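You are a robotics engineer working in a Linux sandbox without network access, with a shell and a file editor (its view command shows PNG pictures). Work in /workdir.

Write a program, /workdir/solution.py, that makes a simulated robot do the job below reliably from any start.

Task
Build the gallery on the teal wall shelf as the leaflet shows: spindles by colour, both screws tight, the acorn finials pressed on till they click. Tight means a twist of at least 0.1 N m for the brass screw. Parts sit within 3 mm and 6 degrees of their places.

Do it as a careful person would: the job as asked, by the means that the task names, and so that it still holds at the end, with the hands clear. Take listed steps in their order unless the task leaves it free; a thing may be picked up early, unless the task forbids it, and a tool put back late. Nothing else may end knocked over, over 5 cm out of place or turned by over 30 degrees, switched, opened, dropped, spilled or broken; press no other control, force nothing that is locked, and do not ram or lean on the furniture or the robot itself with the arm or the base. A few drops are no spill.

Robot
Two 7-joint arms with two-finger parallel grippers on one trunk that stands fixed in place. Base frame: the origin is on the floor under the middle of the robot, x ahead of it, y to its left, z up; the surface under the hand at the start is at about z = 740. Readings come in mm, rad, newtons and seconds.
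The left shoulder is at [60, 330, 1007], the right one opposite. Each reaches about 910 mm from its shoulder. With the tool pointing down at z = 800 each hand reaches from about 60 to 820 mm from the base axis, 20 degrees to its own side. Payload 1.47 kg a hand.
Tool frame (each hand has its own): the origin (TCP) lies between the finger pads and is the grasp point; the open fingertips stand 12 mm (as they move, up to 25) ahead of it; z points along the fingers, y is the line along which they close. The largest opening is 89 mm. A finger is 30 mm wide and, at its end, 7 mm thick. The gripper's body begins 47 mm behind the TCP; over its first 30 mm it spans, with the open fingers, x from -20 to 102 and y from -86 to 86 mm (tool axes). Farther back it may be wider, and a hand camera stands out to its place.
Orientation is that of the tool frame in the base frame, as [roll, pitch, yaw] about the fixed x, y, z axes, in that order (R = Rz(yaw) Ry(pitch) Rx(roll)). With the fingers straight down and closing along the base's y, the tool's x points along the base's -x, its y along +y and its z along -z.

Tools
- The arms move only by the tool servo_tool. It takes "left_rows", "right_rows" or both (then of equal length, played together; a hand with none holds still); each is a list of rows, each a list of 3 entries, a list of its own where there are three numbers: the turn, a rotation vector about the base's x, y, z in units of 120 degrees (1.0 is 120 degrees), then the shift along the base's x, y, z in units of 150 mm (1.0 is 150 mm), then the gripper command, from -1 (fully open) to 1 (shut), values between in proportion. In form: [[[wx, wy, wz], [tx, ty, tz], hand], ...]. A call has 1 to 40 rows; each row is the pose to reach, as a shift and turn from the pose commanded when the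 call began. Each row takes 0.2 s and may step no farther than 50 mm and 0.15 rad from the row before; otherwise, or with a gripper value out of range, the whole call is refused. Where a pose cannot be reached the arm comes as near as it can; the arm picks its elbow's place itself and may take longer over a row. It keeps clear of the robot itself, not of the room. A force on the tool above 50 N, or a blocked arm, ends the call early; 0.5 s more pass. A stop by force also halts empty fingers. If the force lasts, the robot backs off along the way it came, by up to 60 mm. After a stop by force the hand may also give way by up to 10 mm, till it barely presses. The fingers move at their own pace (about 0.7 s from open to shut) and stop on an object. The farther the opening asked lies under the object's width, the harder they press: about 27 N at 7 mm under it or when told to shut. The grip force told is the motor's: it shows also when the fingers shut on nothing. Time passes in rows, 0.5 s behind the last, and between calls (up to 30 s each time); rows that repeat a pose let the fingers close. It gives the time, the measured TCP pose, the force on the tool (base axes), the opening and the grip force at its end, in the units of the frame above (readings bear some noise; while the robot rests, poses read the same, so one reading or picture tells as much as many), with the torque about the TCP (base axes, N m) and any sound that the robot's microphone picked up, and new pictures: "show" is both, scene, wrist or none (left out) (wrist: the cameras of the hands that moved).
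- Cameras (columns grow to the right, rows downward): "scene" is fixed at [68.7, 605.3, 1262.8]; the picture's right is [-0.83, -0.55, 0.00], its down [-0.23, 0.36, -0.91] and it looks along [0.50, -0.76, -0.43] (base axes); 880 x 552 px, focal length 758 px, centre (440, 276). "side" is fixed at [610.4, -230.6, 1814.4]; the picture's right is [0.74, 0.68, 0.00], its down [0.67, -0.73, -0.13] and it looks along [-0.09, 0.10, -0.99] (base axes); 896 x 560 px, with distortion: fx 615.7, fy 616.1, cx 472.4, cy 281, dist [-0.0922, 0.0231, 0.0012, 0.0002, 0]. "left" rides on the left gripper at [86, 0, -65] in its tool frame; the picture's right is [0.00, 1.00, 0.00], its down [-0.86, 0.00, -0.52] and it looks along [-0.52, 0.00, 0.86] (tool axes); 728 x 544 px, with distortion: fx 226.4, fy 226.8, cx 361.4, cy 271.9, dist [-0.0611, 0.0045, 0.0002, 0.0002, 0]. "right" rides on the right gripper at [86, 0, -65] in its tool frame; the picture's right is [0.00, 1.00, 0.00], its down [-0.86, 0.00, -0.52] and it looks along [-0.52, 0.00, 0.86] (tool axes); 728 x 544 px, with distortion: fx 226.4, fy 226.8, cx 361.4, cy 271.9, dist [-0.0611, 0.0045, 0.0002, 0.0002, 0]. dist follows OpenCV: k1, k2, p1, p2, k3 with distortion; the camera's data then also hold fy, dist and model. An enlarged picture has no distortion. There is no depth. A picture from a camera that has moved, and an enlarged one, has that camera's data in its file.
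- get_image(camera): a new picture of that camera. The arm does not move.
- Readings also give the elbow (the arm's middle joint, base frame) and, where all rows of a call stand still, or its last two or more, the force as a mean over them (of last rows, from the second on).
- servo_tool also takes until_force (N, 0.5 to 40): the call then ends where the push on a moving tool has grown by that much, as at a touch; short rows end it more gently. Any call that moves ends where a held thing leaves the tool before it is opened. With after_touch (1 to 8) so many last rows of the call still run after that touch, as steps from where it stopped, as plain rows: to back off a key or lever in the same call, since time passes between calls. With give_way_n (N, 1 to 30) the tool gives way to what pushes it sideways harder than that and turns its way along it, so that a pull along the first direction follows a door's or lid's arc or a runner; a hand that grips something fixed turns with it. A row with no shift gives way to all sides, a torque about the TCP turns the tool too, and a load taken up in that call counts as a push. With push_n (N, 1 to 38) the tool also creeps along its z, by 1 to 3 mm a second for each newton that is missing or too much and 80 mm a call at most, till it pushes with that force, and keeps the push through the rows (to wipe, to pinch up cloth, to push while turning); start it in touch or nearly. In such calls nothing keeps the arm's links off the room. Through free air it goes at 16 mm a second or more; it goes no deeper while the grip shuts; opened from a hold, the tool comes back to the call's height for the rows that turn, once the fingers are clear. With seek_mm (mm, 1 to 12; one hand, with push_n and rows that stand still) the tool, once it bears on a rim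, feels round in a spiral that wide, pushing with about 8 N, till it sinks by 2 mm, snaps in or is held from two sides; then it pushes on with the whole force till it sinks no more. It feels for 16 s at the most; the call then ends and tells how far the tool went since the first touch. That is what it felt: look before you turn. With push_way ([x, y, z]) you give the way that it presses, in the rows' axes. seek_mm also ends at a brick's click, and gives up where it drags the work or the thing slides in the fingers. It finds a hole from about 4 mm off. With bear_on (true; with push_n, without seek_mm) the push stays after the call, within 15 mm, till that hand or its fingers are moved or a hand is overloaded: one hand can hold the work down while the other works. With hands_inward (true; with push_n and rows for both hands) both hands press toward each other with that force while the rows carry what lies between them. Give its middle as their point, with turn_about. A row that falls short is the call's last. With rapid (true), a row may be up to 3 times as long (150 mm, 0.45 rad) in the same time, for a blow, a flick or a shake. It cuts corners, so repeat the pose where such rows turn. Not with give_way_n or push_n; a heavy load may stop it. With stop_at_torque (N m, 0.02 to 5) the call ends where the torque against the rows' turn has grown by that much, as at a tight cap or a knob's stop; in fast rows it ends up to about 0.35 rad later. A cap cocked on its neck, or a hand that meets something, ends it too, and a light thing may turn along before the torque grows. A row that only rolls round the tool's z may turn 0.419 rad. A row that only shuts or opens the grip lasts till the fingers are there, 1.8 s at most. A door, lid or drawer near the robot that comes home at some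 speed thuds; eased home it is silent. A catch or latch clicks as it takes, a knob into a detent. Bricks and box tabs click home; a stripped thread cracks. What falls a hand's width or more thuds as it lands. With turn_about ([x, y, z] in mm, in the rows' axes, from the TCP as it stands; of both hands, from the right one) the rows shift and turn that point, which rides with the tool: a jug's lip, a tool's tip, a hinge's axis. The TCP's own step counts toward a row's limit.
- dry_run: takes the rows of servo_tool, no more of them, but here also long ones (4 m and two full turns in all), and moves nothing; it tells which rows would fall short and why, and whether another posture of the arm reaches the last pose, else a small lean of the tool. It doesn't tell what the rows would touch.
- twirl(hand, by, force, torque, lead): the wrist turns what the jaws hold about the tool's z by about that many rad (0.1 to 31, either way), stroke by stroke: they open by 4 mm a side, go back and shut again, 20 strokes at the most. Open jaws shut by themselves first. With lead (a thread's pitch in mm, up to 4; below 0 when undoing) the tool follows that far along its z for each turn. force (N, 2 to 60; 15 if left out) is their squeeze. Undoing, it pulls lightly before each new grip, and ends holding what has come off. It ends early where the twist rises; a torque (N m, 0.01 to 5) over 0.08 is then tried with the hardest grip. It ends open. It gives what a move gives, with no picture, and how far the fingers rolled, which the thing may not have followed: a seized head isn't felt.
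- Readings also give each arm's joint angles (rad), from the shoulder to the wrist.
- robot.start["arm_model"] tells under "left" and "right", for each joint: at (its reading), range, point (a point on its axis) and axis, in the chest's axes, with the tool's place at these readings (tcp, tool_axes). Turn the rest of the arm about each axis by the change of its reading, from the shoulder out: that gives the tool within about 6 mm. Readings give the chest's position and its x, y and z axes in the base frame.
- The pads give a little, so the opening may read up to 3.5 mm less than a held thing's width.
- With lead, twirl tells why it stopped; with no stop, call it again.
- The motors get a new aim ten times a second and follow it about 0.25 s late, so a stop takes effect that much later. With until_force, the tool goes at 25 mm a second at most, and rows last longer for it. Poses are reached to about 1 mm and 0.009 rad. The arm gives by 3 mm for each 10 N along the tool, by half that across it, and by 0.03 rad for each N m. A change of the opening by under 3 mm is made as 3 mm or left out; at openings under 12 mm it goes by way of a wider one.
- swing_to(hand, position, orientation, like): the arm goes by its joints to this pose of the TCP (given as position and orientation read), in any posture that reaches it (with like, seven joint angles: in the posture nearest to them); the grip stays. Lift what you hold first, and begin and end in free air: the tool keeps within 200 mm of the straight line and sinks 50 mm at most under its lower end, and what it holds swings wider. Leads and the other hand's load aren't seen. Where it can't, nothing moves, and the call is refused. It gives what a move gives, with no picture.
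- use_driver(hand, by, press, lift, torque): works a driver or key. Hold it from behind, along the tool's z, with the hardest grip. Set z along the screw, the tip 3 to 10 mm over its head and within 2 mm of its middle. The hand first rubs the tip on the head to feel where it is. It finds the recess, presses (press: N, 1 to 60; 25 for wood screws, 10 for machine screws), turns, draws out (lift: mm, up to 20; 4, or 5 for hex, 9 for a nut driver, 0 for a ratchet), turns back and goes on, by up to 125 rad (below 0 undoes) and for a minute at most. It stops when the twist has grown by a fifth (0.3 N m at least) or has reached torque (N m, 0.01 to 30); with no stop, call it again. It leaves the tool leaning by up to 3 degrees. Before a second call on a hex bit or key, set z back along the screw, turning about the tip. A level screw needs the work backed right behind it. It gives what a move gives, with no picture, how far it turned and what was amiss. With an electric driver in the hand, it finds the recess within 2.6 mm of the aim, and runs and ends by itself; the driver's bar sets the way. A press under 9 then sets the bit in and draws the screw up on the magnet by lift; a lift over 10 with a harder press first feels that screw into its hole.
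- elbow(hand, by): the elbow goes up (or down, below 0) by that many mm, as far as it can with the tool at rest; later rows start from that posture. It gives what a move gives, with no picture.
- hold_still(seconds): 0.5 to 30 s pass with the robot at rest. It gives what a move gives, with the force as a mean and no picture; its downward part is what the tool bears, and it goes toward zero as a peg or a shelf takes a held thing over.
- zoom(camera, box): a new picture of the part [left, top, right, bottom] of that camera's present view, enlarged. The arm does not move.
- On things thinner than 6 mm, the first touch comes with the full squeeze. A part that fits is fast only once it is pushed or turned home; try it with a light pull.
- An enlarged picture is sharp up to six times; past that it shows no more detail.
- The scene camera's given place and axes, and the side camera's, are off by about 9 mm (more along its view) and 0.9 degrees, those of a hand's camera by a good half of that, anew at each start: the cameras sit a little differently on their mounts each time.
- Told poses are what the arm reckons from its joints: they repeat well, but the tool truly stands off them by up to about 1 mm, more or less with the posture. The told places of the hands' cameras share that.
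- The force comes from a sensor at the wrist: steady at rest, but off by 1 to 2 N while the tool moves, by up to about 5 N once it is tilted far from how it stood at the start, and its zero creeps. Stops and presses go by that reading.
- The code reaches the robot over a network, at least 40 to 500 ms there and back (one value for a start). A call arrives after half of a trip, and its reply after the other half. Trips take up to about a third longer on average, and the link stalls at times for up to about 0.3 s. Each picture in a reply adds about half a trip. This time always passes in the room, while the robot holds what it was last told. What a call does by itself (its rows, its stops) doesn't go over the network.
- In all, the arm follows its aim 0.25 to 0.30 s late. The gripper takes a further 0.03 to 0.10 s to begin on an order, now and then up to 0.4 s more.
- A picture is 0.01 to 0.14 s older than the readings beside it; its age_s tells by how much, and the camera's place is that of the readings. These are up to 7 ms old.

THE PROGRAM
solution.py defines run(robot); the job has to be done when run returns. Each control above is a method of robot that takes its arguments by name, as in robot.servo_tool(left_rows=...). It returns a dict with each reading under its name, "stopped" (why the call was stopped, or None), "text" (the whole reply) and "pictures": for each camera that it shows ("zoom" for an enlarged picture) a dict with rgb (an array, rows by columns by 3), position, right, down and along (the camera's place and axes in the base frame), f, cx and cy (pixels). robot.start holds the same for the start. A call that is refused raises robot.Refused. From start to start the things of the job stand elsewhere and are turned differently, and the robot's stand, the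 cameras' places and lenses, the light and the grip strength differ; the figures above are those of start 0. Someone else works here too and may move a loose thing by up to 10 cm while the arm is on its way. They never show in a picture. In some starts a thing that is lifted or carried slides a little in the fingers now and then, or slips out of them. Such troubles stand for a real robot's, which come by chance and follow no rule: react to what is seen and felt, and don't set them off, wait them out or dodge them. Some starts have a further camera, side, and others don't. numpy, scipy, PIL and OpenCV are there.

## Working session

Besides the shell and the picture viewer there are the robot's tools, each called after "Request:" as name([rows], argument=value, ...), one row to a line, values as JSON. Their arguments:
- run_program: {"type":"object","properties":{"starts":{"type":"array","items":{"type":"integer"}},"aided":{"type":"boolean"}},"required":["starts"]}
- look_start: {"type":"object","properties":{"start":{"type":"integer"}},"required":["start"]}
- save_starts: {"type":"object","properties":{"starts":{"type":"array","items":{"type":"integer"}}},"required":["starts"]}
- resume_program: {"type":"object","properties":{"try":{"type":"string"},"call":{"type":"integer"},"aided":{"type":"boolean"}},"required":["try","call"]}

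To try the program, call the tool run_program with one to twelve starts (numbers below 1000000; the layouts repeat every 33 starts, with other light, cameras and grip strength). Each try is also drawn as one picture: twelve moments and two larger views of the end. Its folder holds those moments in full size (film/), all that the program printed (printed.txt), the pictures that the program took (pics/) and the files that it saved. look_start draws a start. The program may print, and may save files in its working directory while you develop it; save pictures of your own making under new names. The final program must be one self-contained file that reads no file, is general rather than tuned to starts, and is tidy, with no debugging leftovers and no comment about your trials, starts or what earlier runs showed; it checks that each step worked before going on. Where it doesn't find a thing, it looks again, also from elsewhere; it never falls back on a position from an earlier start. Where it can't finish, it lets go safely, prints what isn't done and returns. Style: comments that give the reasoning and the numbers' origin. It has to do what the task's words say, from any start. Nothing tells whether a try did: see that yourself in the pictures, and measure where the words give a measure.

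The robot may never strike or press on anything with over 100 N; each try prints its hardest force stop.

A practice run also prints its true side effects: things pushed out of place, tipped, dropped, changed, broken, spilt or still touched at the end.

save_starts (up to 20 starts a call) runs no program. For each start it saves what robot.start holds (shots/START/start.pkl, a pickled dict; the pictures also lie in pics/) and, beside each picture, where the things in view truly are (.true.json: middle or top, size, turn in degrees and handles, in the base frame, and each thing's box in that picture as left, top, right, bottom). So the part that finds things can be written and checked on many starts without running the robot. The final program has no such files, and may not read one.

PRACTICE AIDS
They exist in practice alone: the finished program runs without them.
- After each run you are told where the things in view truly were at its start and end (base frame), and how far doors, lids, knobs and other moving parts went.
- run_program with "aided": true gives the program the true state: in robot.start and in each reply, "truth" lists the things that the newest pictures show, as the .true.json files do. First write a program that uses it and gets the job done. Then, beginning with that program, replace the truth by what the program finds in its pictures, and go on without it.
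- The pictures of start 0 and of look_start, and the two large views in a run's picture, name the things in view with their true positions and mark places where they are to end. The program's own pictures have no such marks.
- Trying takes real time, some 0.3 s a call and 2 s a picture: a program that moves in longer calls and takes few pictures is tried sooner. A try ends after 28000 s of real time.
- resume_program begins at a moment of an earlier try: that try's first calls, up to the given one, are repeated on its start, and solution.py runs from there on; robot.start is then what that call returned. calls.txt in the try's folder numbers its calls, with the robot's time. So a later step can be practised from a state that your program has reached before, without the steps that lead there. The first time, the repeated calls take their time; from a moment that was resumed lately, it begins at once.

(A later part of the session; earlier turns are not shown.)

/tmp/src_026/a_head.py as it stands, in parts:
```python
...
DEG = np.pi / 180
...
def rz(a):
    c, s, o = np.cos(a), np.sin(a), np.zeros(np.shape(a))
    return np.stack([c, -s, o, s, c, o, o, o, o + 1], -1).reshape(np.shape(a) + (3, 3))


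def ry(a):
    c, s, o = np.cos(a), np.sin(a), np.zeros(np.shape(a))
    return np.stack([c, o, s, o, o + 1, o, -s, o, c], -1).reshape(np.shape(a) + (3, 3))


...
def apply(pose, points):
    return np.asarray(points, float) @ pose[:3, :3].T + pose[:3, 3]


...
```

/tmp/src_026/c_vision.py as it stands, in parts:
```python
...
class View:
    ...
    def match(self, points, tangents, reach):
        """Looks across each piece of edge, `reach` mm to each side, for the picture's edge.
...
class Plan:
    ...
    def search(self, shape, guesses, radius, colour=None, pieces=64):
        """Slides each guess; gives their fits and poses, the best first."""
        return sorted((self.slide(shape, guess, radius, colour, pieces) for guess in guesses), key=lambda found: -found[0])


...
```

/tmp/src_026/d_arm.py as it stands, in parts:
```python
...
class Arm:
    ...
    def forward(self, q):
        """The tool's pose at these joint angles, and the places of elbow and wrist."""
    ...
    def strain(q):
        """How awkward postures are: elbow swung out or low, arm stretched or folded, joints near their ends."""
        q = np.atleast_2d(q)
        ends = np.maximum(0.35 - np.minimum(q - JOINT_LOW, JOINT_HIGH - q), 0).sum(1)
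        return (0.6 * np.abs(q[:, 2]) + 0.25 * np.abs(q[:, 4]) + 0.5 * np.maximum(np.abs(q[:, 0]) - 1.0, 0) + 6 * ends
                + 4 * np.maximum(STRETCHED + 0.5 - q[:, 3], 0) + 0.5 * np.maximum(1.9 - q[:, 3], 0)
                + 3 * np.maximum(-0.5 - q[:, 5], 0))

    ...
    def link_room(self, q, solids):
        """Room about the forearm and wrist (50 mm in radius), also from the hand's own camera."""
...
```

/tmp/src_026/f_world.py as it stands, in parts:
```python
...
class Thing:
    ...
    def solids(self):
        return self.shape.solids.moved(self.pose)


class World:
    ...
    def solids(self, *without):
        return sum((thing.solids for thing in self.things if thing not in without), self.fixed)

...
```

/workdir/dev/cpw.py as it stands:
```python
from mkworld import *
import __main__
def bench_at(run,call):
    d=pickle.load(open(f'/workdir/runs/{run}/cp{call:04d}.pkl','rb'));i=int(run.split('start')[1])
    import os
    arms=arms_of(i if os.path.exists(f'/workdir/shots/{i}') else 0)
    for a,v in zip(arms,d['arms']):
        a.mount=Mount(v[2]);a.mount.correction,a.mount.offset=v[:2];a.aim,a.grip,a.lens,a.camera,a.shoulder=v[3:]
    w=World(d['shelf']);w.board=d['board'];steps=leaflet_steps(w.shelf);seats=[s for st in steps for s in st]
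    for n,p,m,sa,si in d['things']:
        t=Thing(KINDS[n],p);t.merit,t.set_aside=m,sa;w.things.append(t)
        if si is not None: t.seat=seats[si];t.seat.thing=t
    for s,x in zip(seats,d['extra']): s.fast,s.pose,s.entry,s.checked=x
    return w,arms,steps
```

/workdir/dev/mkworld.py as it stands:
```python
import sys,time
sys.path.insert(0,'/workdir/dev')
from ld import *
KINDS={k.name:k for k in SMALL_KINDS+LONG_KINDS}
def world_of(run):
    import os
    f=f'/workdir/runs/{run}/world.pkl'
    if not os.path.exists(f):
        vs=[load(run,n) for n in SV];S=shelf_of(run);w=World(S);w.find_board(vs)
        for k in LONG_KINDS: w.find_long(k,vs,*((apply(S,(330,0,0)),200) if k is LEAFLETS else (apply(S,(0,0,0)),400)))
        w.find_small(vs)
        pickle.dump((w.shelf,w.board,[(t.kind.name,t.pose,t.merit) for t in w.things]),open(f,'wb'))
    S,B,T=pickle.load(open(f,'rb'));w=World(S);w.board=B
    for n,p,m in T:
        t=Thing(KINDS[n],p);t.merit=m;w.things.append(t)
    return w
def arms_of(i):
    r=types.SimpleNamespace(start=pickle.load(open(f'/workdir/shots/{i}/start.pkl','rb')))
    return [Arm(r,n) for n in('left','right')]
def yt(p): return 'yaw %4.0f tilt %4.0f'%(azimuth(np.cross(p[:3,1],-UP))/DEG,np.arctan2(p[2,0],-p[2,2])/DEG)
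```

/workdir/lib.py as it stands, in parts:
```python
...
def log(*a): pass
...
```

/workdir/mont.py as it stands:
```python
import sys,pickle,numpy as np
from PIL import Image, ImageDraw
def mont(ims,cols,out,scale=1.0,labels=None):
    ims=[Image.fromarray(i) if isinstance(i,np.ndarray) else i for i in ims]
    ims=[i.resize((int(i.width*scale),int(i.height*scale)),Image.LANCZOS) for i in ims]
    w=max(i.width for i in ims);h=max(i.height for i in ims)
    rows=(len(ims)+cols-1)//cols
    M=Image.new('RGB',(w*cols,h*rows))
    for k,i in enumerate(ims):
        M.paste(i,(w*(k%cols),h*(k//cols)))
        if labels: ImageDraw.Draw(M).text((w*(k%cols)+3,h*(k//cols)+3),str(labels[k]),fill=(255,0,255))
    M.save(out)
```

```bash
cd /workdir; f=runs/026_start34/log.txt; for r in "22[2-8]" "50[2-7]" "60[3-9]" "61[0-6]" "105[4-9]"; do grep -E "^\[$r " $f | grep -v "view\|second" | sed 's/ F \[/ F[/; s/ T \[[^]]*\]//' | cut -c1-210; echo; done
```

```text
[222  397.0]    r servo_tool 2  p [711.6  17.7 846. ] yaw 150 tilt -10 w 22.0 24.1 F[0.7 0.  0. ] q [ 0.55  1.27 -0.02  0.41 -0.13  1.4  -2.07]  
[223  398.7]    r servo_tool 2  p [695.5   8.8 901. ] yaw 150 tilt -10 w 22.0 23.9 F[0.2 0.1 0.5] q [ 0.53  1.01  0.03  0.73 -0.18  1.34 -2.05]  
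[224  401.8]    r servo_tool 12  p [ 717.8 -376.6  901.1] yaw 156 tilt -8 w 22.0 24.5 F[ 0.6 -0.1 -0.1] q [-0.06  0.61  0.01  1.42 -0.09  0.99 -2.72]  
[225  403.1]    r servo_tool 3  p [ 718.3 -376.3  821.9] yaw 156 tilt -8 w 22.0 23.9 F[0.5 0.3 0.3] q [-0.07  0.71  0.02  1.5  -0.11  0.81 -2.7 ]  
[226  408.2]    r servo_tool 22 {'until_force': 3} p [ 717.6 -376.7  780.5] yaw 156 tilt -8 w 21.5 23.7 F[0.4 0.4 0.2] q [-0.05  0.77 -0.01  1.51 -0.09  0.73 -2.71] stopped in row 22 (right hand): the force on 
[226  408.2] peck 0 [ 0.29 -0.31 -0.18] [0.4 0.4 0.2]
[227  409.3]    r servo_tool 1  p [ 717.6 -376.7  780.5] yaw 156 tilt -8 w 29.9 0.0 F[0.3 0.3 0.1] q [-0.05  0.77 -0.01  1.51 -0.09  0.73 -2.71]  
[228  410.3]    r servo_tool 2  p [ 717.3 -376.2  804.3] yaw 156 tilt -8 w 29.9 0.0 F[ 0.3  0.2 -0.4] q [-0.05  0.73 -0.    1.51 -0.09  0.78 -2.71]  
[228  410.3] TROUBLE the right hand did not arrive: out of reach 
[228  410.3] CHECKPOINT 228 4 cpu 105

[502  911.7]    l servo_tool 1  p [707.  -64.1 813.5] yaw -75 tilt 15 w 26.4 0.1 F[-0.3  0.2  0. ] q [ 0.42  1.14  0.18  0.79  0.03  1.03 -0.84]  
[503  913.3]    l servo_tool 5  p [706.1 -65.2 881.5] yaw -75 tilt 15 w 26.1 0.1 F[-0.3  0.3 -0.4] q [ 0.43  1.1   0.18  0.67  0.03  1.19 -0.82]  
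[505  914.4] seat [  0.83 134.39] [0.46 2.1  0.02] [ 0.13 -0.05 -1.25]
[505  914.4] SEATED? blue spindle 1.00 [-0.44 -3.18 -0.27] [-0.1  -0.06 -0.02]
[506  915.9]    l servo_tool 1  p [688.4 -54.4 902.7] yaw -75 tilt 15 w 26.1 0.0 F[-0.5  0.2 -1.7] q [ 0.4   0.93  0.19  0.92  0.04  1.12 -0.82]  
[507  916.7]    l servo_tool 1  p [691.4 -53.7 909.6] yaw -75 tilt 15 w 26.4 0.1 F[-0.4  0.1 -0.4] q [ 0.4   0.93  0.19  0.89  0.04  1.14 -0.82]  
[507  916.7] TROUBLE the left hand did not arrive: out of reach 
[507  916.7] CHECKPOINT 507 12 cpu 265

[604 1042.3] held 0.75 [ 0.63 -0.13  0.15] [-0.19 -1.72  0.57]
[604 1042.3] held 0.90 [ 1.72 -0.31 -2.67] [ -0.32 -12.06   0.91]
[604 1042.3] seat [  0.84 183.41] [ 0.53 -2.96 -0.23] [-0.09 -0.04 -0.33]
[605 1045.1]    r servo_tool 2  p [ 695.2 -140.1  897.8] yaw 60 tilt 116 w 10.7 23.9 F[ 0.3  0.2 -0.1] q [-0.26  0.99  0.28  1.72  2.    1.63 -2.82] stopped in row 2 (right hand): the arm was blocked; the comma
[606 1046.1]    r servo_tool 2  p [ 695.2 -140.1  926.2] yaw 61 tilt 116 w 10.7 24.6 F[ 0.3  0.  -0.2] q [-0.28  0.92  0.29  1.77  2.02  1.61 -2.8 ]  ['the right wrist leant on something, up to 8 N', 'stops so 
[607 1048.7]    r servo_tool 40 {'until_force': 3} p [ 695.5 -140.1  898.2] yaw 60 tilt 116 w 10.7 24.3 F[0.2 0.3 0. ] q [-0.27  1.    0.28  1.72  2.    1.64 -2.83] stopped in row 10 (right hand): the arm was b
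[607 1048.7] peck 0 [  0.3    0.   132.88] [0.2 0.3 0. ]
[608 1049.7]    r servo_tool 1  p [ 695.4 -140.1  898.4] yaw 60 tilt 116 w 18.8 0.1 F[0.1 0.3 0.2] q [-0.27  1.    0.28  1.72  2.    1.64 -2.83]  ['the right wrist leant on something, up to 8 N', 'hardest press
[609 1050.7]    r servo_tool 2  p [ 695.6 -140.3  919.1] yaw 60 tilt 116 w 18.8 0.1 F[0.2 0.3 0.1] q [-0.27  0.94  0.29  1.75  2.01  1.62 -2.81]  ['the right wrist leant on something, up to 8 N', 'hardest press
[609 1050.7] TROUBLE the right hand did not arrive: stopped in row 2 (right hand): the arm was blocked; the commanded pose is now the measured one 
[609 1050.7] CHECKPOINT 609 13 cpu 284

[610 1055.5]    r servo_tool 13  p [ 679.9 -172.6 1005.7] yaw 60 tilt 19 w 18.8 0.0 F[0.4 0.  0.1] q [ 0.24  0.41 -0.1   1.48  0.34  1.07 -1.02]  ['hardest press of base, trunk or arm so far: 34 N', 'stops so f
[616 1059.5] TROUBLE the screw is not where it was 
[616 1059.5] CHECKPOINT 616 13 cpu 292

[1054 1772.2]    r servo_tool 3  p [ 694.7 -127.7  887.2] yaw 45 tilt 92 w 20.9 23.7 F[0.2 0.6 0.3] q [-0.77  1.52  1.02  1.88 -1.11 -0.66 -0.49] stopped in row 3 (right hand): the arm was blocked; the commande
[1055 1773.3]    r servo_tool 2  p [ 694.4 -127.5  916.5] yaw 45 tilt 92 w 20.9 23.6 F[-0.2  0.8  0. ] q [-0.78  1.44  1.05  1.93 -1.04 -0.66 -0.49]  ['hardest press of base, trunk or arm so far: 34 N', 'stops 
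[1056 1776.9]    r servo_tool 14  p [ 784.  -273.3  816.7] yaw -17 tilt 2 w 20.9 23.8 F[ 0.4  0.2 -0.2] q [0.01 1.08 0.09 0.84 0.03 1.15 0.34]  ['hardest press of base, trunk or arm so far: 34 N', 'stops so far
[1057 1782.2]    r servo_tool 22 {'until_force': 3} p [ 784.9 -272.8  776.9] yaw -17 tilt 2 w 20.0 23.7 F[0.1 0.5 0.7] q [0.01 1.13 0.09 0.86 0.03 1.07 0.33] stopped in row 22 (right hand): the force on the too
[1057 1782.2] peck 0 [ 0.04  0.7  -0.69] [0.1 0.5 0.7]
[1058 1783.3]    r servo_tool 1  p [ 784.7 -273.7  777. ] yaw -17 tilt 2 w 29.3 0.0 F[-0.1  0.6  0.8] q [0.01 1.13 0.09 0.86 0.03 1.07 0.33]  ['hardest press of base, trunk or arm so far: 34 N', 'stops so far: 
[1059 1784.5]    r servo_tool 3  p [ 784.4 -273.6  810.3] yaw -17 tilt 2 w 29.3 0.0 F[-0.1  0.3 -0.4] q [0.01 1.09 0.09 0.84 0.03 1.13 0.33]  ['hardest press of base, trunk or arm so far: 34 N', 'stops so far: 
[1059 1784.5] TROUBLE the right hand did not arrive: stopped in row 3 (right hand): the arm was blocked; the commanded pose is now the measured one 
[1059 1784.5] CHECKPOINT 1059 16 cpu 369
```

```bash
cd /workdir; grep -l "leant\|hardest press" runs/02[2-6]_*/log.txt; f=runs/026_start34/log.txt; grep -E "^\[(59[0-9]|60[0-8]) " $f | grep -v "view\|second" | sed 's/ F \[[^]]*\]//; s/ T \[[^]]*\]//' | cut -c1-330; echo; grep -E "^\[(10[45][0-9]) " $f | grep -v "view\|second" | sed "s/ F \[[^]]*\]//; s/ T \[[^]]*\]//; s/\['hardest.*//" | cut -c1-260 | head -24; tail -5 runs/026_start34/printed.txt
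```

```text
runs/026_start34/log.txt
[590 1027.2] held 0.93 [-0.22 -0.11 -0.05] [-0.08 -3.18  0.28]
[590 1027.2] seat [  0.85 161.61] [ 0.47 -2.39 -0.18] [ 0.04  0.13 -2.05]
[591 1028.9]    r servo_tool 3  p [ 695.1 -138.7  887.8] yaw 60 tilt 103 w 10.7 24.0 q [-0.23  0.85  0.23  1.82  2.    1.43 -2.74]  
[592 1029.7]    r servo_tool 1  p [ 695.3 -138.2  889.3] yaw 60 tilt 103 w 10.7 24.2 q [-0.23  0.84  0.23  1.82  2.    1.43 -2.74]  
[593 1031.8]    r servo_tool 13 {'until_force': 8} p [ 695.2 -137.9  884.4] yaw 60 tilt 103 w 10.7 23.7 q [-0.22  0.86  0.23  1.81  2.    1.43 -2.75] stopped in row 7 (right hand): the force on the tool changed by as much as was asked; the  
[593 1031.8] peck 2 [-0.62 -0.54 15.53] [0.  0.3 1. ]
[594 1032.8]    r servo_tool 2  p [ 695.4 -138.3  901.9] yaw 60 tilt 103 w 10.7 23.8 q [-0.23  0.81  0.24  1.83  2.    1.42 -2.73]  
[595 1033.6]    r servo_tool 1  p [ 695.3 -138.1  901.7] yaw 60 tilt 103 w 10.7 23.7 q [-0.23  0.81  0.24  1.83  2.    1.42 -2.73]  
[597 1034.7] held 0.91 [-0.17 -0.11 -0.02] [-0.15 -2.71  0.49]
[597 1034.7] seat [  0.85 171.84] [ 0.62 -2.52 -0.32] [-0.05 -0.1  -0.84]
[598 1036.3]    r servo_tool 3  p [ 695.2 -139.   887.3] yaw 60 tilt 106 w 10.7 24.1 q [-0.23  0.88  0.24  1.79  2.    1.48 -2.77]  
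[599 1037.2]    r servo_tool 1  p [ 695.7 -137.8  888.6] yaw 60 tilt 106 w 10.7 24.4 q [-0.23  0.88  0.24  1.79  2.    1.47 -2.77]  
[600 1039.4]    r servo_tool 14 {'until_force': 8} p [ 696.8 -136.9  882.8] yaw 61 tilt 106 w 10.7 23.7 q [-0.23  0.9   0.24  1.78  2.    1.48 -2.77] stopped in row 8 (right hand): the force on the tool changed by as much as was asked; the  
[600 1039.4] peck 3 [ 1.19  1.35 15.11] [0.1 0.6 1. ]
[601 1040.4]    r servo_tool 2  p [ 695.9 -138.5  900.8] yaw 60 tilt 105 w 10.7 23.7 q [-0.24  0.85  0.24  1.81  2.    1.47 -2.75]  
[602 1041.2]    r servo_tool 1  p [ 695.6 -139.6  900.7] yaw 60 tilt 106 w 10.7 24.1 q [-0.24  0.85  0.24  1.81  2.    1.47 -2.75]  
[604 1042.3] held 0.75 [ 0.63 -0.13  0.15] [-0.19 -1.72  0.57]
[604 1042.3] held 0.90 [ 1.72 -0.31 -2.67] [ -0.32 -12.06   0.91]
[604 1042.3] seat [  0.84 183.41] [ 0.53 -2.96 -0.23] [-0.09 -0.04 -0.33]
[605 1045.1]    r servo_tool 2  p [ 695.2 -140.1  897.8] yaw 60 tilt 116 w 10.7 23.9 q [-0.26  0.99  0.28  1.72  2.    1.63 -2.82] stopped in row 2 (right hand): the arm was blocked; the commanded pose is now the measured ['the right wrist leant on something, up to 66 N', 'stops so far: 1']
[606 1046.1]    r servo_tool 2  p [ 695.2 -140.1  926.2] yaw 61 tilt 116 w 10.7 24.6 q [-0.28  0.92  0.29  1.77  2.02  1.61 -2.8 ]  ['the right wrist leant on something, up to 8 N', 'stops so far: 1']
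[607 1048.7]    r servo_tool 40 {'until_force': 3} p [ 695.5 -140.1  898.2] yaw 60 tilt 116 w 10.7 24.3 q [-0.27  1.    0.28  1.72  2.    1.64 -2.83] stopped in row 10 (right hand): the arm was blocked (hand on something outside); the comma ['the right wrist leant on something, up to 39 N', 'hardest press of base, trunk or arm s
[607 1048.7] peck 0 [  0.3    0.   132.88] [0.2 0.3 0. ]
[608 1049.7]    r servo_tool 1  p [ 695.4 -140.1  898.4] yaw 60 tilt 116 w 18.8 0.1 q [-0.27  1.    0.28  1.72  2.    1.64 -2.83]  ['the right wrist leant on something, up to 8 N', 'hardest press of base, trunk or arm so far: 34 N', 'stops so far: 2']

[1040 1751.8] inspect finial [ 782.66 -270.3   759.34] [ 0.96 -0.28 -0.08] [  0.98 146.78   0.88] moved [ 0.02 -0.1  -0.01]
[1040 1751.8] plan right Hold 5.9 [ 785.09 -273.59  778.04] yaw -17 tilt 0 33.2 -> [ 707.8  -113.2   855.37] yaw 45 tilt 95
[1041 1753.7]    r servo_tool 1  p [ 721.4 -272.4  878.9] yaw -0 tilt 19 w 33.6 0.1 q [-0.29  0.57  0.45  1.69 -0.45  0.62  0.38]  
[1042 1755.1]    r servo_tool 4  p [ 785.6 -272.7  815.3] yaw -17 tilt 0 w 33.6 0.2 q [-0.1   1.18  0.4   0.7  -0.27  1.25  0.42]  
[1044 1756.2] approach [ 783.22 -270.46  758.75] [ 0.96 -0.28 -0.02] 0.9452099809436801 1.6145670736432556
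[1045 1758.6]    r servo_tool 5 {'until_force': 4} p [ 785.6 -273.6  778.1] yaw -17 tilt 0 w 33.6 0.1 q [-0.1   1.22  0.39  0.73 -0.27  1.18  0.42]  
[1046 1760.4]    r servo_tool 1  p [ 785.6 -273.8  778.2] yaw -17 tilt 0 w 20.9 23.6 q [-0.1   1.22  0.39  0.73 -0.27  1.18  0.42]  
[1046 1760.4] picked [-17.88   0.05  19.23] [ 1.   -0.01  0.02] [0.2 0.5 0.2]
[1047 1761.8]    r servo_tool 4  p [ 784.9 -273.7  818.4] yaw -17 tilt 0 w 20.9 23.8 q [-0.1   1.17  0.39  0.7  -0.26  1.25  0.42]  
[1048 1764.0]    r servo_tool 5  p [ 740.2 -276.6  967.2] yaw -17 tilt 0 w 20.9 23.6 q [-0.2   0.83  0.48  0.91 -0.24  1.41  0.46]  
[1049 1767.5]    r servo_tool 14  p [ 693.9 -127.6  968.9] yaw 45 tilt 91 w 20.9 24.0 q [-0.82  1.31  1.11  2.01 -0.93 -0.63 -0.49]  
[1050 1768.7]    r servo_tool 3  p [ 693.9 -127.3  893. ] yaw 45 tilt 92 w 20.9 24.0 q [-0.78  1.5   1.03  1.9  -1.08 -0.65 -0.5 ]  
[1051 1769.5]    r servo_tool 1  p [ 693.8 -127.5  893.1] yaw 45 tilt 92 w 20.9 24.2 q [-0.78  1.49  1.03  1.9  -1.08 -0.65 -0.5 ]  
[1053 1770.6] held 0.96 [ 0.2   0.01 -0.7 ] [ 0.02 -1.82 -0.25]
[1053 1770.6] seat [  0.96 255.61] [ 1.8  -0.17 -0.14] [-0.35 -0.32 -0.71]
[1054 1772.2]    r servo_tool 3  p [ 694.7 -127.7  887.2] yaw 45 tilt 92 w 20.9 23.7 q [-0.77  1.52  1.02  1.88 -1.11 -0.66 -0.49] stopped in row 3 (right hand): the arm was blocked; the commanded pose is now the measured ['the right forearm leant on something
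[1055 1773.3]    r servo_tool 2  p [ 694.4 -127.5  916.5] yaw 45 tilt 92 w 20.9 23.6 q [-0.78  1.44  1.05  1.93 -1.04 -0.66 -0.49]  
[1056 1776.9]    r servo_tool 14  p [ 784.  -273.3  816.7] yaw -17 tilt 2 w 20.9 23.8 q [0.01 1.08 0.09 0.84 0.03 1.15 0.34]  
[1057 1782.2]    r servo_tool 22 {'until_force': 3} p [ 784.9 -272.8  776.9] yaw -17 tilt 2 w 20.0 23.7 q [0.01 1.13 0.09 0.86 0.03 1.07 0.33] stopped in row 22 (right hand): the force on the tool changed by as much as was asked; the 
[1057 1782.2] peck 0 [ 0.04  0.7  -0.69] [0.1 0.5 0.7]
[1058 1783.3]    r servo_tool 1  p [ 784.7 -273.7  777. ] yaw -17 tilt 2 w 29.3 0.0 q [0.01 1.13 0.09 0.86 0.03 1.07 0.33]  
[1059 1784.5]    r servo_tool 3  p [ 784.4 -273.6  810.3] yaw -17 tilt 2 w 29.3 0.0 q [0.01 1.09 0.09 0.84 0.03 1.13 0.33]  
[1059 1784.5] TROUBLE the right hand did not arrive: stopped in row 3 (right hand): the arm was blocked; the commanded pose is now the measured one 
[1059 1784.5] CHECKPOINT 1059 16 cpu 369
Setback: the right hand did not arrive: stopped in row 2 (right hand): the arm was blocked; the commanded pose is now the measured one
Setback: the screw is not where it was
Setback: the screw does not go in
Setback: the right hand did not arrive: stopped in row 3 (right hand): the arm was blocked; the commanded pose is now the measured one
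The gallery is built.
```

```bash
cd /workdir; grep -E "^\[1054 " runs/026_start34/log.txt | grep -o "\['the right.*"; cd dev; cat > t_a.py <<'E'
from cpw import *
w,arms,steps=bench_at('026_start34',1059)
arm=arms[1];S=w.solids()
for q in ([-0.23,0.88,0.24,1.79,2.,1.47,-2.77],[-0.24,0.85,0.24,1.81,2.,1.47,-2.75],[-0.26,0.99,0.28,1.72,2.,1.63,-2.82],[-0.77,1.52,1.02,1.88,-1.11,-0.66,-0.49],[-0.78,1.49,1.03,1.9,-1.08,-0.65,-0.5]):
    q=np.array(q);p,e,wr=arm.forward(q)
    print('tcp',p[:3,3].round(),'elbow',e.round(),'wrist',wr.round(),'back',apply(p,(0,0,-230)).round(),'room %.0f'%arm.link_room(q,S),'strain %.1f'%arm.strain(q)[0])
print(w.table,w.board_top,w.board[:3,3])
E
python3 t_a.py; ls ../runs/026_start34/film | head -20
```

```text
['the right forearm leant on something, up to 14 N', 'hardest press of base, trunk or arm so far: 34 N', 'stops so far: 3']
tcp [ 696. -135.  890.] elbow [ 314. -377. 1154.] wrist [ 546. -345.  892.] back [ 587. -328.  828.] room 24 strain 1.1
tcp [ 696. -141.  900.] elbow [ 309. -378. 1162.] wrist [ 544. -350.  902.] back [ 585. -333.  838.] room 34 strain 1.0
tcp [ 694. -135.  902.] elbow [ 327. -386. 1126.] wrist [ 551. -346.  858.] back [ 595. -316.  801.] room -3 strain 1.5
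tcp [ 693. -127.  885.] elbow [ 302. -503.  994.] wrist [ 495. -274.  810.] back [ 531. -289.  877.] room 11 strain 1.4
tcp [ 695. -130.  894.] elbow [ 301. -505. 1004.] wrist [ 495. -276.  822.] back [ 532. -291.  888.] room 21 strain 1.3
740.3655566031425 749.3655566031425 [684.83  21.77 740.36]
00_0s.png
01_54s.png
02_91s.png
03_185s.png
04_267s.png
05_424s.png
06_613s.png
07_900s.png
08_1055s.png
09_1300s.png
10_1521s.png
11_1838s.png
```

```bash
cd /workdir/dev; cat > t_a.py <<'E'
from cpw import *
import re,glob
w,arms,steps=bench_at('026_start34',1059)
def parts(arm,q):
    s=-arm.side
    fore=rz(s*q[0])@ry(q[1])@rz(s*q[2])@ry(q[3]);last=fore@rz(s*q[4])@ry(q[5])
    p,e,wr=arm.forward(q);return p,e,wr,last[:,1]
p,e,wr,h=parts(arms[1],np.array([-0.77,1.52,1.02,1.88,-1.11,-0.66,-0.49]));print('hinge',h)
rows=[]
for f in sorted(glob.glob('../runs/02[346]_*/log.txt')):
    best={}
    for l in open(f):
        m=re.match(r'\[\s*(\d+) .*\]    ([lr]) .* q \[([^\]]*)\]',l)
        if m:
            arm=arms[m.group(2)=='r'];q=np.array(m.group(3).split(),float);p,e,wr,h=parts(arm,q)
            for k,v in (('wrist',wr[2]-749),('back',apply(p,(0,0,-230))[2]-749)):
                if v<best.get(k,(1e9,))[0]: best[k]=(round(v),int(m.group(1)),round(float(h[2]),2),round(float(np.arctan2(p[2,0],-p[2,2])/DEG)))
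    print(f[8:19],best)
E
python3 t_a.py
```

```text
hinge [-0.63  0.61  0.48]
023_start0/ {'wrist': (268, 207, -0.01, 0), 'back': (250, 206, -0.01, 0)}
023_start10 {'wrist': (177, 1340, -0.43, 93), 'back': (110, 1341, -0.43, 93)}
023_start11 {'wrist': (141, 162, 0.54, 90), 'back': (77, 162, 0.54, 90)}
023_start13 {'wrist': (222, 508, -0.45, 83), 'back': (152, 507, -0.45, 83)}
023_start2/ {'wrist': (165, 262, -0.56, 75), 'back': (100, 261, -0.56, 75)}
023_start3/ {'wrist': (267, 226, -0.0, 0), 'back': (251, 227, -0.0, 0)}
023_start4/ {'wrist': (185, 480, -0.56, 90), 'back': (122, 480, -0.56, 90)}
023_start5/ {'wrist': (169, 913, -0.48, 94), 'back': (104, 913, -0.48, 94)}
023_start6/ {'wrist': (264, 167, -0.01, 1), 'back': (247, 168, -0.01, 1)}
023_start7/ {'wrist': (220, 570, -0.52, 83), 'back': (154, 570, -0.52, 83)}
023_start8/ {'wrist': (188, 262, 0.66, 68), 'back': (133, 263, 0.66, 68)}
023_start9/ {'wrist': (190, 1081, -0.51, 89), 'back': (124, 1080, -0.51, 89)}
024_start0/ {'wrist': (167, 914, -0.7, 91), 'back': (113, 914, -0.7, 91)}
024_start1/ {'wrist': (216, 221, 0.27, -30), 'back': (234, 221, 0.27, -30)}
024_start10 {'wrist': (190, 128, 0.77, 75), 'back': (125, 114, -0.39, 75)}
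024_start11 {'wrist': (182, 966, -0.49, 91), 'back': (116, 966, -0.49, 91)}
024_start12 {'wrist': (163, 276, 0.17, 74), 'back': (109, 1217, 0.39, 92)}
024_start14 {'wrist': (194, 956, -0.29, 65), 'back': (121, 955, -0.29, 65)}
024_start15 {'wrist': (143, 143, 0.54, 90), 'back': (79, 143, 0.54, 90)}
024_start16 {'wrist': (190, 993, -0.48, 89), 'back': (123, 993, -0.48, 89)}
024_start17 {'wrist': (166, 1366, -0.57, 93), 'back': (105, 1366, -0.57, 93)}
024_start18 {'wrist': (256, 115, -0.16, -30), 'back': (258, 257, -0.16, -16)}
024_start19 {'wrist': (167, 878, 0.72, 91), 'back': (112, 903, -0.45, 92)}
024_start7/ {'wrist': (269, 226, -0.0, 0), 'back': (252, 226, -0.0, 0)}
026_start34 {'wrist': (61, 1054, 0.48, 92), 'back': (47, 607, 0.28, 116)}
026_start35 {'wrist': (174, 837, -0.57, 91), 'back': (112, 837, -0.57, 91)}
026_start36 {'wrist': (183, 825, 0.44, 91), 'back': (115, 825, 0.44, 91)}
026_start37 {'wrist': (167, 831, -0.7, 92), 'back': (113, 830, -0.7, 92)}
026_start38 {'wrist': (177, 912, -0.45, 93), 'back': (110, 912, -0.45, 93)}
026_start39 {'wrist': (166, 907, -0.74, 91), 'back': (116, 909, -0.74, 91)}
026_start40 {'wrist': (175, 122, -0.88, 76), 'back': (125, 113, -0.5, 75)}
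026_start41 {'wrist': (184, 893, -0.71, 88), 'back': (129, 846, 0.49, 88)}
026_start42 {'wrist': (234, 445, 0.48, 29), 'back': (216, 423, 0.61, 19)}
026_start43 {'wrist': (130, 125, 0.65, 90), 'back': (63, 111, -0.12, 90)}
026_start46 {'wrist': (176, 842, -0.45, 93), 'back': (109, 842, -0.45, 93)}
026_start51 {'wrist': (161, 416, -0.1, 19), 'back': (113, 1354, -0.47, 92)}
```

View /workdir/runs/026_start34/film/08_1055s.png

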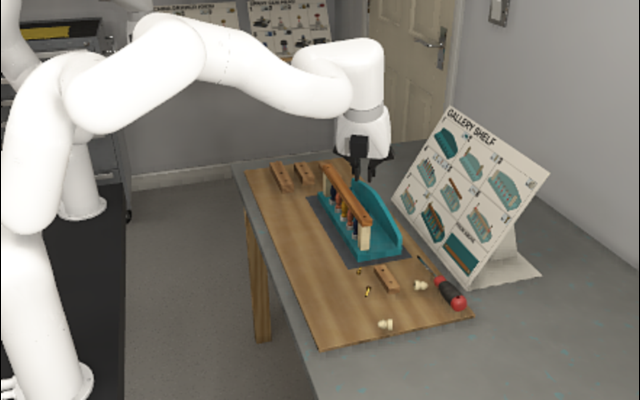

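```bash
cd /workdir; cat > /tmp/g.py <<'E'
import re,glob,sys,collections
import numpy as np
C=collections.defaultdict(list)
for f in sorted(glob.glob('runs/02[46]_*/log.txt')):
    pecks=[];tilt=None
    for l in open(f):
        if '] plan ' in l: pecks=[];tilt=l.split()[-1]
        m=re.search(r'peck (\d+) \[([^\]]*)\]',l)
        if m: pecks.append(round(float(m.group(2).split()[2]),1))
        m=re.search(r'INSERTED (\w+)',l)
        if m:
            k=m.group(1) if m.group(1) not in('blue','orange','yellow') else 'spindle'
            C[k].append(len(pecks))
            if k=='screw' and len(pecks)>1: print(f[5:16],l[:6],tilt,pecks)
for k,v in C.items(): print(k,sorted(collections.Counter(v).items()))
E
python3 /tmp/g.py; grep -E "^\[(57[5-9]|58[0-9]) " runs/026_start34/log.txt | grep "peck\|held\|seat\|plan" | cut -c1-150;  grep -E "^\[(6[2-9][0-9]|7[0-4][0-9]) " runs/026_start34/log.txt | grep "peck\|held\|seat\|plan\|INS" | cut -c1-150
```

```text
026_start46 [538   82 [16.4, 0.2]
026_start51 [489   83 [17.1, 0.4]
post [(1, 44), (2, 4)]
ferrule [(1, 110), (2, 6), (3, 2)]
spindle [(1, 106), (2, 2), (5, 1)]
rail [(1, 20), (5, 1)]
screw [(1, 39), (2, 2)]
finial [(0, 39)]
[576 1012.9] peck 0 [-0.22 -0.22 16.29] [0.6 1.  1.5]
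[580 1015.8] held 0.78 [-0.63  0.3  -0.04] [-0.02 -0.73 -0.43]
[580 1015.8] held 0.95 [-0.56  0.28 -1.56] [  0.08 -11.24  -0.99]
[580 1015.8] seat [  0.72 184.61] [ 0.38 -0.15  0.02] [-0.64 -2.22 -2.69]
[583 1019.6] held 0.95 [-0.05  0.05 -0.06] [ 0.08 -0.87 -0.52]
[583 1019.6] seat [  0.82 154.46] [ 0.49 -2.27 -0.09] [ 0.01 -0.14 -0.72]
[586 1024.3] peck 1 [-0.28 -0.05 15.81] [0.6 0.6 1.4]
[623 1076.2] plan right Hold 2.1 [ 668.05 -190.84  775.22] yaw -121 tilt 0 22.8 -> [ 707.8  -113.2   837.87] yaw -15 tilt 83
[636 1094.1] held 0.99 [-0.31 -0.09  0.22] [0.07 0.24 0.52]
[636 1094.1] seat [  0.83 143.87] [ 1.76 -0.01 -0.37] [ 0.04 -6.65  3.92]
[638 1097.6] peck 0 [ 0.73  0.19 17.66] [-0.1 -0.1 -0.1]
[642 1100.5] held 0.99 [-1.12  0.18  0.04] [-0.03 -5.02 -0.47]
[642 1100.5] seat [  0.86 119.95] [ 1.47  0.17 -0.25] [-0.4  -5.56  2.15]
[644 1104.2] peck 0 [ 0.65 -0.3  16.19] [ 0.6 -0.1  0.6]
[648 1107.1] held 0.93 [-0.5   0.19  0.03] [ 0.   -3.32 -0.62]
[648 1107.1] seat [  0.72 156.38] [ 1.59 -0.5  -0.39] [ 0.18 -6.22  3.78]
[651 1112.0] peck 1 [-0.48  0.37 15.72] [0.2 0.  0.1]
[655 1114.9] held 0.93 [-0.51  0.11 -0.03] [ 0.04 -3.83 -0.54]
[655 1114.9] seat [  0.66 143.09] [ 1.19 -0.23 -0.07] [ 0.66 -0.68  1.24]
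[658 1119.9] peck 2 [-1.04 -0.35 14.84] [ 0.5 -0.3  1. ]
[662 1122.8] held 0.94 [-0.13  0.06 -0.  ] [ 0.05 -3.88 -0.36]
[662 1122.8] seat [  0.83 117.08] [ 1.25 -0.36 -0.02] [ 1.19 -0.25  1.97]
[665 1127.8] peck 3 [ 0.61  0.47 14.53] [0.2 0.3 0.2]
[669 1130.7] held 0.97 [-0.35  0.11 -0.07] [ 0.08 -2.64 -0.38]
[669 1130.7] seat [  0.83 101.75] [ 1.25 -0.25 -0.03] [ 0.56 -0.33  2.29]
[672 1135.9] peck 4 [-0.41 -0.46 13.78] [0.  0.  0.8]
[678 1148.2] peck 0 [ 1.1   0.93 12.55] [-0.4 -0.5  1. ]
[689 1165.6] plan right Hold 4.3 [ 680.28 -232.43  775.18] yaw 55 tilt 0 15.8 -> [ 707.8  -113.2   837.87] yaw 90 tilt 83
[703 1185.0] held 1.00 [-0.18  0.1   0.29] [-0.03 -0.17 -0.22]
[703 1185.0] seat [ 0.8  94.57] [ 1.25 -2.32 -0.09] [ 0.8   0.72 -0.1 ]
[705 1190.4] peck 0 [0.46 1.02 0.47] [0.6 1.  1.3]
[707 1191.5] held 0.95 [-0.8  -0.02  0.12] [-0.   -2.32  0.01]
[707 1191.5] INSERTED screw [ 0.48  0.57 -0.19] [0.5 0.8 1.1] 0
[711 1195.0] seat [  0.83 169.01] [ 1.39 -0.85 -0.58] [ 3.96 -2.04  0.81]
[717 1204.0] seat [  0.89 252.22] [ 0.99  0.15 -0.34] [-0.27 -0.56  0.19]
[724 1216.7] plan right Hold 2.3 [ 666.59 -192.77  775.23] yaw -119 tilt 0 22.8 -> [708.01 156.8  837.87] yaw -0 tilt 83
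[737 1237.0] held 0.99 [-0.38  0.03  0.14] [0.02 0.12 0.12]
[737 1237.0] seat [  0.88 156.7 ] [ 1.02 -1.08 -0.19] [ 0.28 -4.93 -1.27]
[739 1241.9] peck 0 [0.72 0.48 0.25] [-0.6  0.2  5.7]
[741 1243.0] held 0.97 [-0.54  0.02  0.08] [ 0.01 -1.77  0.06]
[741 1243.0] INSERTED screw [ 0.56  0.74 -0.17] [-0.5 -0.1  5.6] 0
[745 1246.9] seat [  1.   161.28] [1.71 0.07 0.48] [1.45 3.4  0.06]
```

```bash
cd /workdir; cat > /tmp/g.py <<'E'
import re,glob,sys,collections
import numpy as np
out=[]
for f in sorted(glob.glob('runs/02[46]_*/log.txt')):
    for l in open(f):
        m=re.search(r'\]    ([lr]) .*yaw (-?\d+) tilt (-?\d+)',l)
        if m: arm,yaw,tilt=m.group(1),float(m.group(2)),float(m.group(3))
        m=re.search(r'INSERTED screw \[([^\]]*)\]',l)
        if m:
            v=np.array(m.group(1).split(),float);a=np.radians(yaw)
            out.append((f[5:16],arm,yaw,tilt,round(v[0]*np.cos(a)+v[1]*np.sin(a),2),round(-v[0]*np.sin(a)+v[1]*np.cos(a),2)))
print(' | '.join('%s %s %.0f %.0f: %.1f %.1f'%((o[0][2:3]+o[0][9:],)+o[1:]) for o in out))
a=np.array([o[4:] for o in out if o[3]>60]);print(a.mean(0),a.std(0))
E
python3 /tmp/g.py; cat dev/t_v.py; grep -n "def draw" -A14 dev/ld.py
```

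```text
40/ r 90 83: 0.1 -0.4 | 40/ r -15 82: 0.2 0.5 | 410 r -30 83: 0.7 0.8 | 410 r 0 84: 1.2 0.3 | 411 r 90 82: -1.0 -0.8 | 411 r -15 79: 0.9 0.7 | 412 r 105 -0: 0.3 -1.2 | 412 r 0 83: 0.5 0.4 | 414 r 75 84: -0.8 0.5 | 414 r 0 83: 1.4 0.5 | 415 r -30 83: -0.6 -0.2 | 415 l -90 83: -0.2 0.2 | 416 r 90 83: 0.1 0.1 | 416 r -15 83: -0.3 0.3 | 417 r -30 83: -0.5 -0.0 | 417 r 15 83: 0.9 0.4 | 419 r -30 -1: 1.6 1.6 | 419 r -0 83: 1.2 0.7 | 634 r 90 83: 0.6 -0.5 | 634 r -0 84: 0.6 0.7 | 635 l 30 83: -0.1 -0.1 | 635 r -30 83: 0.1 0.3 | 636 r -30 83: 0.0 0.7 | 636 l 30 81: -0.3 -0.3 | 637 r -30 82: -0.4 0.2 | 637 r 15 83: 1.2 0.5 | 638 r 90 82: -0.3 -0.0 | 638 r 0 85: 1.4 1.0 | 639 r -15 83: -0.1 0.3 | 639 l 30 87: -0.4 -0.0 | 640 r 60 83: -0.0 -0.6 | 640 r -15 83: 0.8 0.6 | 641 r -30 84: 0.5 1.1 | 641 l 30 83: -1.1 -0.4 | 642 r -90 -1: -0.4 1.2 | 643 r -30 82: -0.3 0.2 | 643 l -75 83: 0.1 0.8 | 646 r 90 -1: 0.2 -1.3 | 646 l 45 82: -0.9 1.0 | 651 r -30 83: -2.2 0.1 | 651 r -15 84: 0.6 0.5
[0.09135135 0.27297297] [0.77632594 0.45937599]
from ld import *
from mont import mont
import sys,re
ims=[];lab=[]
for a in sys.argv[3:]:
    run,calls=a.split(':');txt=open(f'/workdir/runs/{run}/log.txt').read()
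    for c in calls.split(','):
        n=int(re.search(r'\[ *%s +[0-9.]+\] view (\d+)'%c,txt).group(1));ims.append(load(run,n).rgb);lab.append(f'{c} v{n}')
mont(ims,int(sys.argv[1]),'/workdir/pics/m.png',float(sys.argv[2]),lab)
13:def draw(v,items,im=None):
14-    im=v.rgb.copy() if im is None else im
15-    for it in items:
16-        shape,pose=it[:2];col=it[2] if len(it)>2 else (255,0,0)
17-        P,T,_=v.outline(shape,pose)
18-        for a,b in zip(v.project(P-T*.3),v.project(P+T*.3)): cv2.line(im,tuple((a*16).astype(int).tolist()),tuple((b*16).astype(int).tolist()),col,1,cv2.LINE_AA,4)
19-    return im
20-def shelf_of(run): return pickle.load(open(f'/workdir/runs/{run}/shelf.pkl','rb'))
21-SV=[7,8,9,10,17,18,19,20]
22-def mosaic(views,shelf,z,xr=(-260,300),yr=(-540,540),step=0.6):
23-    X,Y=np.meshgrid(np.arange(xr[1],xr[0],-step),np.arange(yr[1],yr[0],-step),indexing='ij')
24-    G=apply(shelf,np.stack([X,Y,0*X+z],-1));best=np.full(X.shape,1e9);out=np.zeros(X.shape+(3,),np.uint8)
25-    for v in views:
26-        d=np.linalg.norm((G-v.eye)[...,:2],axis=-1);px=v.project(G);d[~v.shows(G)|(px[...,1]>470)]+=1e9
27-        m=d<best;out[m]=sample(v.rgb,px)[m];best=np.minimum(best,d)
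```

```bash
cd /workdir/dev; grep -E "^\[(57[0-5]) " ../runs/026_start34/log.txt | grep "held\|seat\|view" | cut -c1-120; python3 t_v.py 2 0.9 026_start34:636,655,703,711
```

```text
[574 1008.0] view 135 right f 822
[574 1008.0] held 0.80 [-0.61  0.18  0.08] [-0.01 -3.29 -0.09]
[574 1008.0] held 0.80 [-0.61  0.18  0.08] [-0.01 -3.29 -0.09]
[574 1008.0] seat [  0.85 180.54] [ 0.42 -1.37 -0.23] [ 7.2   1.6  -2.45]
```

View /workdir/pics/m.png

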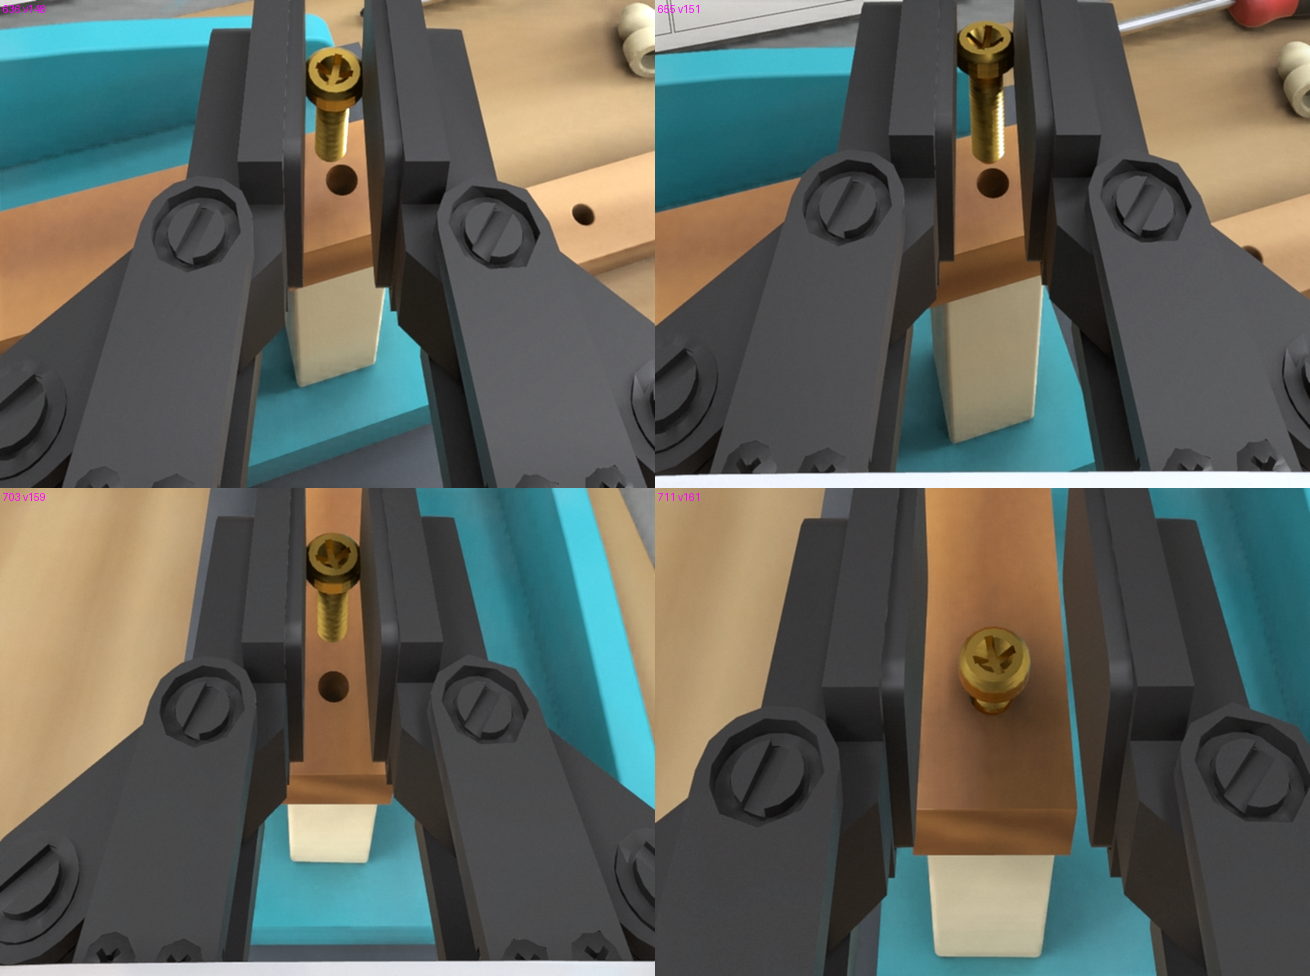

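```bash
cd /workdir/dev; cat cpw.py; grep -n "class Group" -A32 ../src/*.py | cut -d- -f3- | head -50; grep -n "^def fit" -A48 ../src/c_vision.py | cut -d- -f2-; grep -n "^RAIL = " -A6 ../src/b_shapes.py
```

```text
from mkworld import *
import __main__
def bench_at(run,call):
    d=pickle.load(open(f'/workdir/runs/{run}/cp{call:04d}.pkl','rb'));i=int(run.split('start')[1])
    import os
    arms=arms_of(i if os.path.exists(f'/workdir/shots/{i}') else 0)
    for a,v in zip(arms,d['arms']):
        a.mount=Mount(v[2]);a.mount.correction,a.mount.offset=v[:2];a.aim,a.grip,a.lens,a.camera,a.shoulder=v[3:]
    w=World(d['shelf']);w.board=d['board'];steps=leaflet_steps(w.shelf);seats=[s for st in steps for s in st]
    for n,p,m,sa,si in d['things']:
        t=Thing(KINDS[n],p);t.merit,t.set_aside=m,sa;w.things.append(t)
        if si is not None: t.seat=seats[si];t.seat.thing=t
    for s,x in zip(seats,d['extra']): s.fast,s.pose,s.entry,s.checked=x
    return w,arms,steps
../src/b_shapes.py:179:class Group:
    """Shapes that are fixed to each other, to be fitted as one. `members` pairs each with its pose."""

    def __init__(self, members):
        self.members = members
        self.solids = [shape.solids.grown(-0.3).moved(pose) for shape, pose in members]

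    def edges_seen_from(self, eye):
        found = []
        for i, (shape, pose) in enumerate(self.members):
            seen = shape.edges_seen_from(apply(inverse(pose), eye))
            vectors = seen[:, :12].reshape(-1, 4, 3) @ pose[:3, :3].T
            vectors[:, 0] += pose[:3, 3]
            hidden = sum(self.solids[:i] + self.solids[i + 1:], Solids()).hide(vectors[:, 0], eye)
            found.append(np.c_[vectors.reshape(-1, 12), seen[:, 12]][~hidden])
        return np.vstack(found)

    @staticmethod
    def stand_out(seen, _):
        return np.ones(len(seen), bool)


# All sizes were measured in calibrated close-ups. A part's origin is the middle of its foot and its
# z axis points up once it is built in. The shelf's origin is the middle hole in its top face, with
# x toward the backboard and y along the row of holes.
PITCH, POST_Y = 44.0, 135.0
SHELF_HEIGHT, RECESS, TENON, POST_LENGTH, RAIL_HEIGHT = 20.0, 3.0, 15.0, 85.0, 16.0
FERRULE_HEIGHT, SPINDLE_PIN, SHANK, SCREW_LENGTH = 14.0, 25.0, 23.0, 27.0
THREAD_START = 1.5  # how far a loose screw's tip sinks into its post

SHELF = Shape(
    sum((box((76, 87), (-y, y), (0, z)) for y, z in ((160, 37), (135, 45), (110, 52), (80, 59), (45, 65))),
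        box((-23, 87), (-160, 160), (-SHELF_HEIGHT, 0))),
154:def fit(shape, guess, views, spread, reach=2.0, axes=np.eye(3), others=Solids(), pivot=None):
    """The pose near the guess at which the shape's edges meet the pictures' edges.

    `spread` says how far the guess may be off: three shifts and three turns along `axes`.
    """
    spread, state, pose = np.array(spread, float), np.zeros(6), guess
    pivot = apply(guess, shape.middle) if pivot is None else pivot
    for span in reach * np.array([1, 0.7, 0.5, 0.35, 0.25, 0.2]):
        rows = []
        for view in views:
            points, tangents, _ = view.outline(shape, pose, others)
            if len(points) > 5:
                slope, offsets, contrast, length = view.match(points, tangents, span)
                lever = np.cross(points - pivot - axes @ (state * spread)[:3], slope)
                tolerance = np.full(len(points), max(0.8, 0.5 * span * view.scale(pivot)))
                weights = edge_weights(contrast, length) / (1 + (MODEL_ERROR * view.scale(pivot)) ** 2)
                rows.append((np.hstack([slope @ axes, lever @ axes]) * spread, offsets, weights, tolerance))
        if not rows:
            break
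        state += robust_step(*map(np.concatenate, zip(*rows)), state)
        change = state * spread
        pose = shifted(turned(guess, axes @ change[3:], pivot), axes @ change[:3])
    return pose


def agreement(shape, pose, views, others=Solids(), tolerance=0.27):
    """The share of the shape's edges that the pictures bear out, and those edges' length in mm.

    An edge may lie off by the tolerance and by the blur of the lens. One between two faces of the
    same colour counts if it shows, but is not missed if it doesn't.
    """
    good = total = 0.0
    for view in views:
        points, tangents, seen = view.outline(shape, pose, others)
        if len(points) > 5:
            scale = view.scale(points.mean(0))
            limit = tolerance * scale + BLUR
            _, offsets, contrast, length = view.match(points, tangents, 1.8 * limit / scale)
            credit = (np.abs(offsets) < limit) * np.clip(contrast / EDGE_CONTRAST - 0.8, 0, 1)
            good += (length * credit).sum() / scale
            total += (length * np.maximum(credit, shape.stand_out(seen, apply(inverse(pose), view.eye)))).sum() / scale
    return good / max(total, 1e-6), total


def best_fit(shape, guesses, view, spread, others=Solids(), tolerance=0.27, **options):
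    """Fits from each guess and gives the best share and pose. Each guess comes with a handicap on its share."""
    best = -np.inf, 0.0, None
    for handicap, guess in sorted(guesses, key=lambda option: option[0]):
        if best[0] > 0.99 - handicap:
230:RAIL = Shape(
231-    box((-12, 12), (-152, 152), (0, RAIL_HEIGHT)), box_edges((-12, 12), (-152, 152), (0, RAIL_HEIGHT), 2.5),
232-    *(rim_edges((0, y, RAIL_HEIGHT), 3.3, count=20) for y in (-POST_Y, POST_Y)))
233-# The rail's sides fit a picture wherever it is slid along them; only its ends and holes tell.
234-TELLTALES = {RAIL: [Shape(RAIL.solids, RAIL.edges[np.abs(RAIL.edges[:, 1]) > POST_Y - 5])]}
235-SCREW = Shape(
236-    drum(3, (0, SHANK)) + drum(5.5, (SHANK, SCREW_LENGTH)), rim_edges((0, 0, SCREW_LENGTH), 2.85),
```

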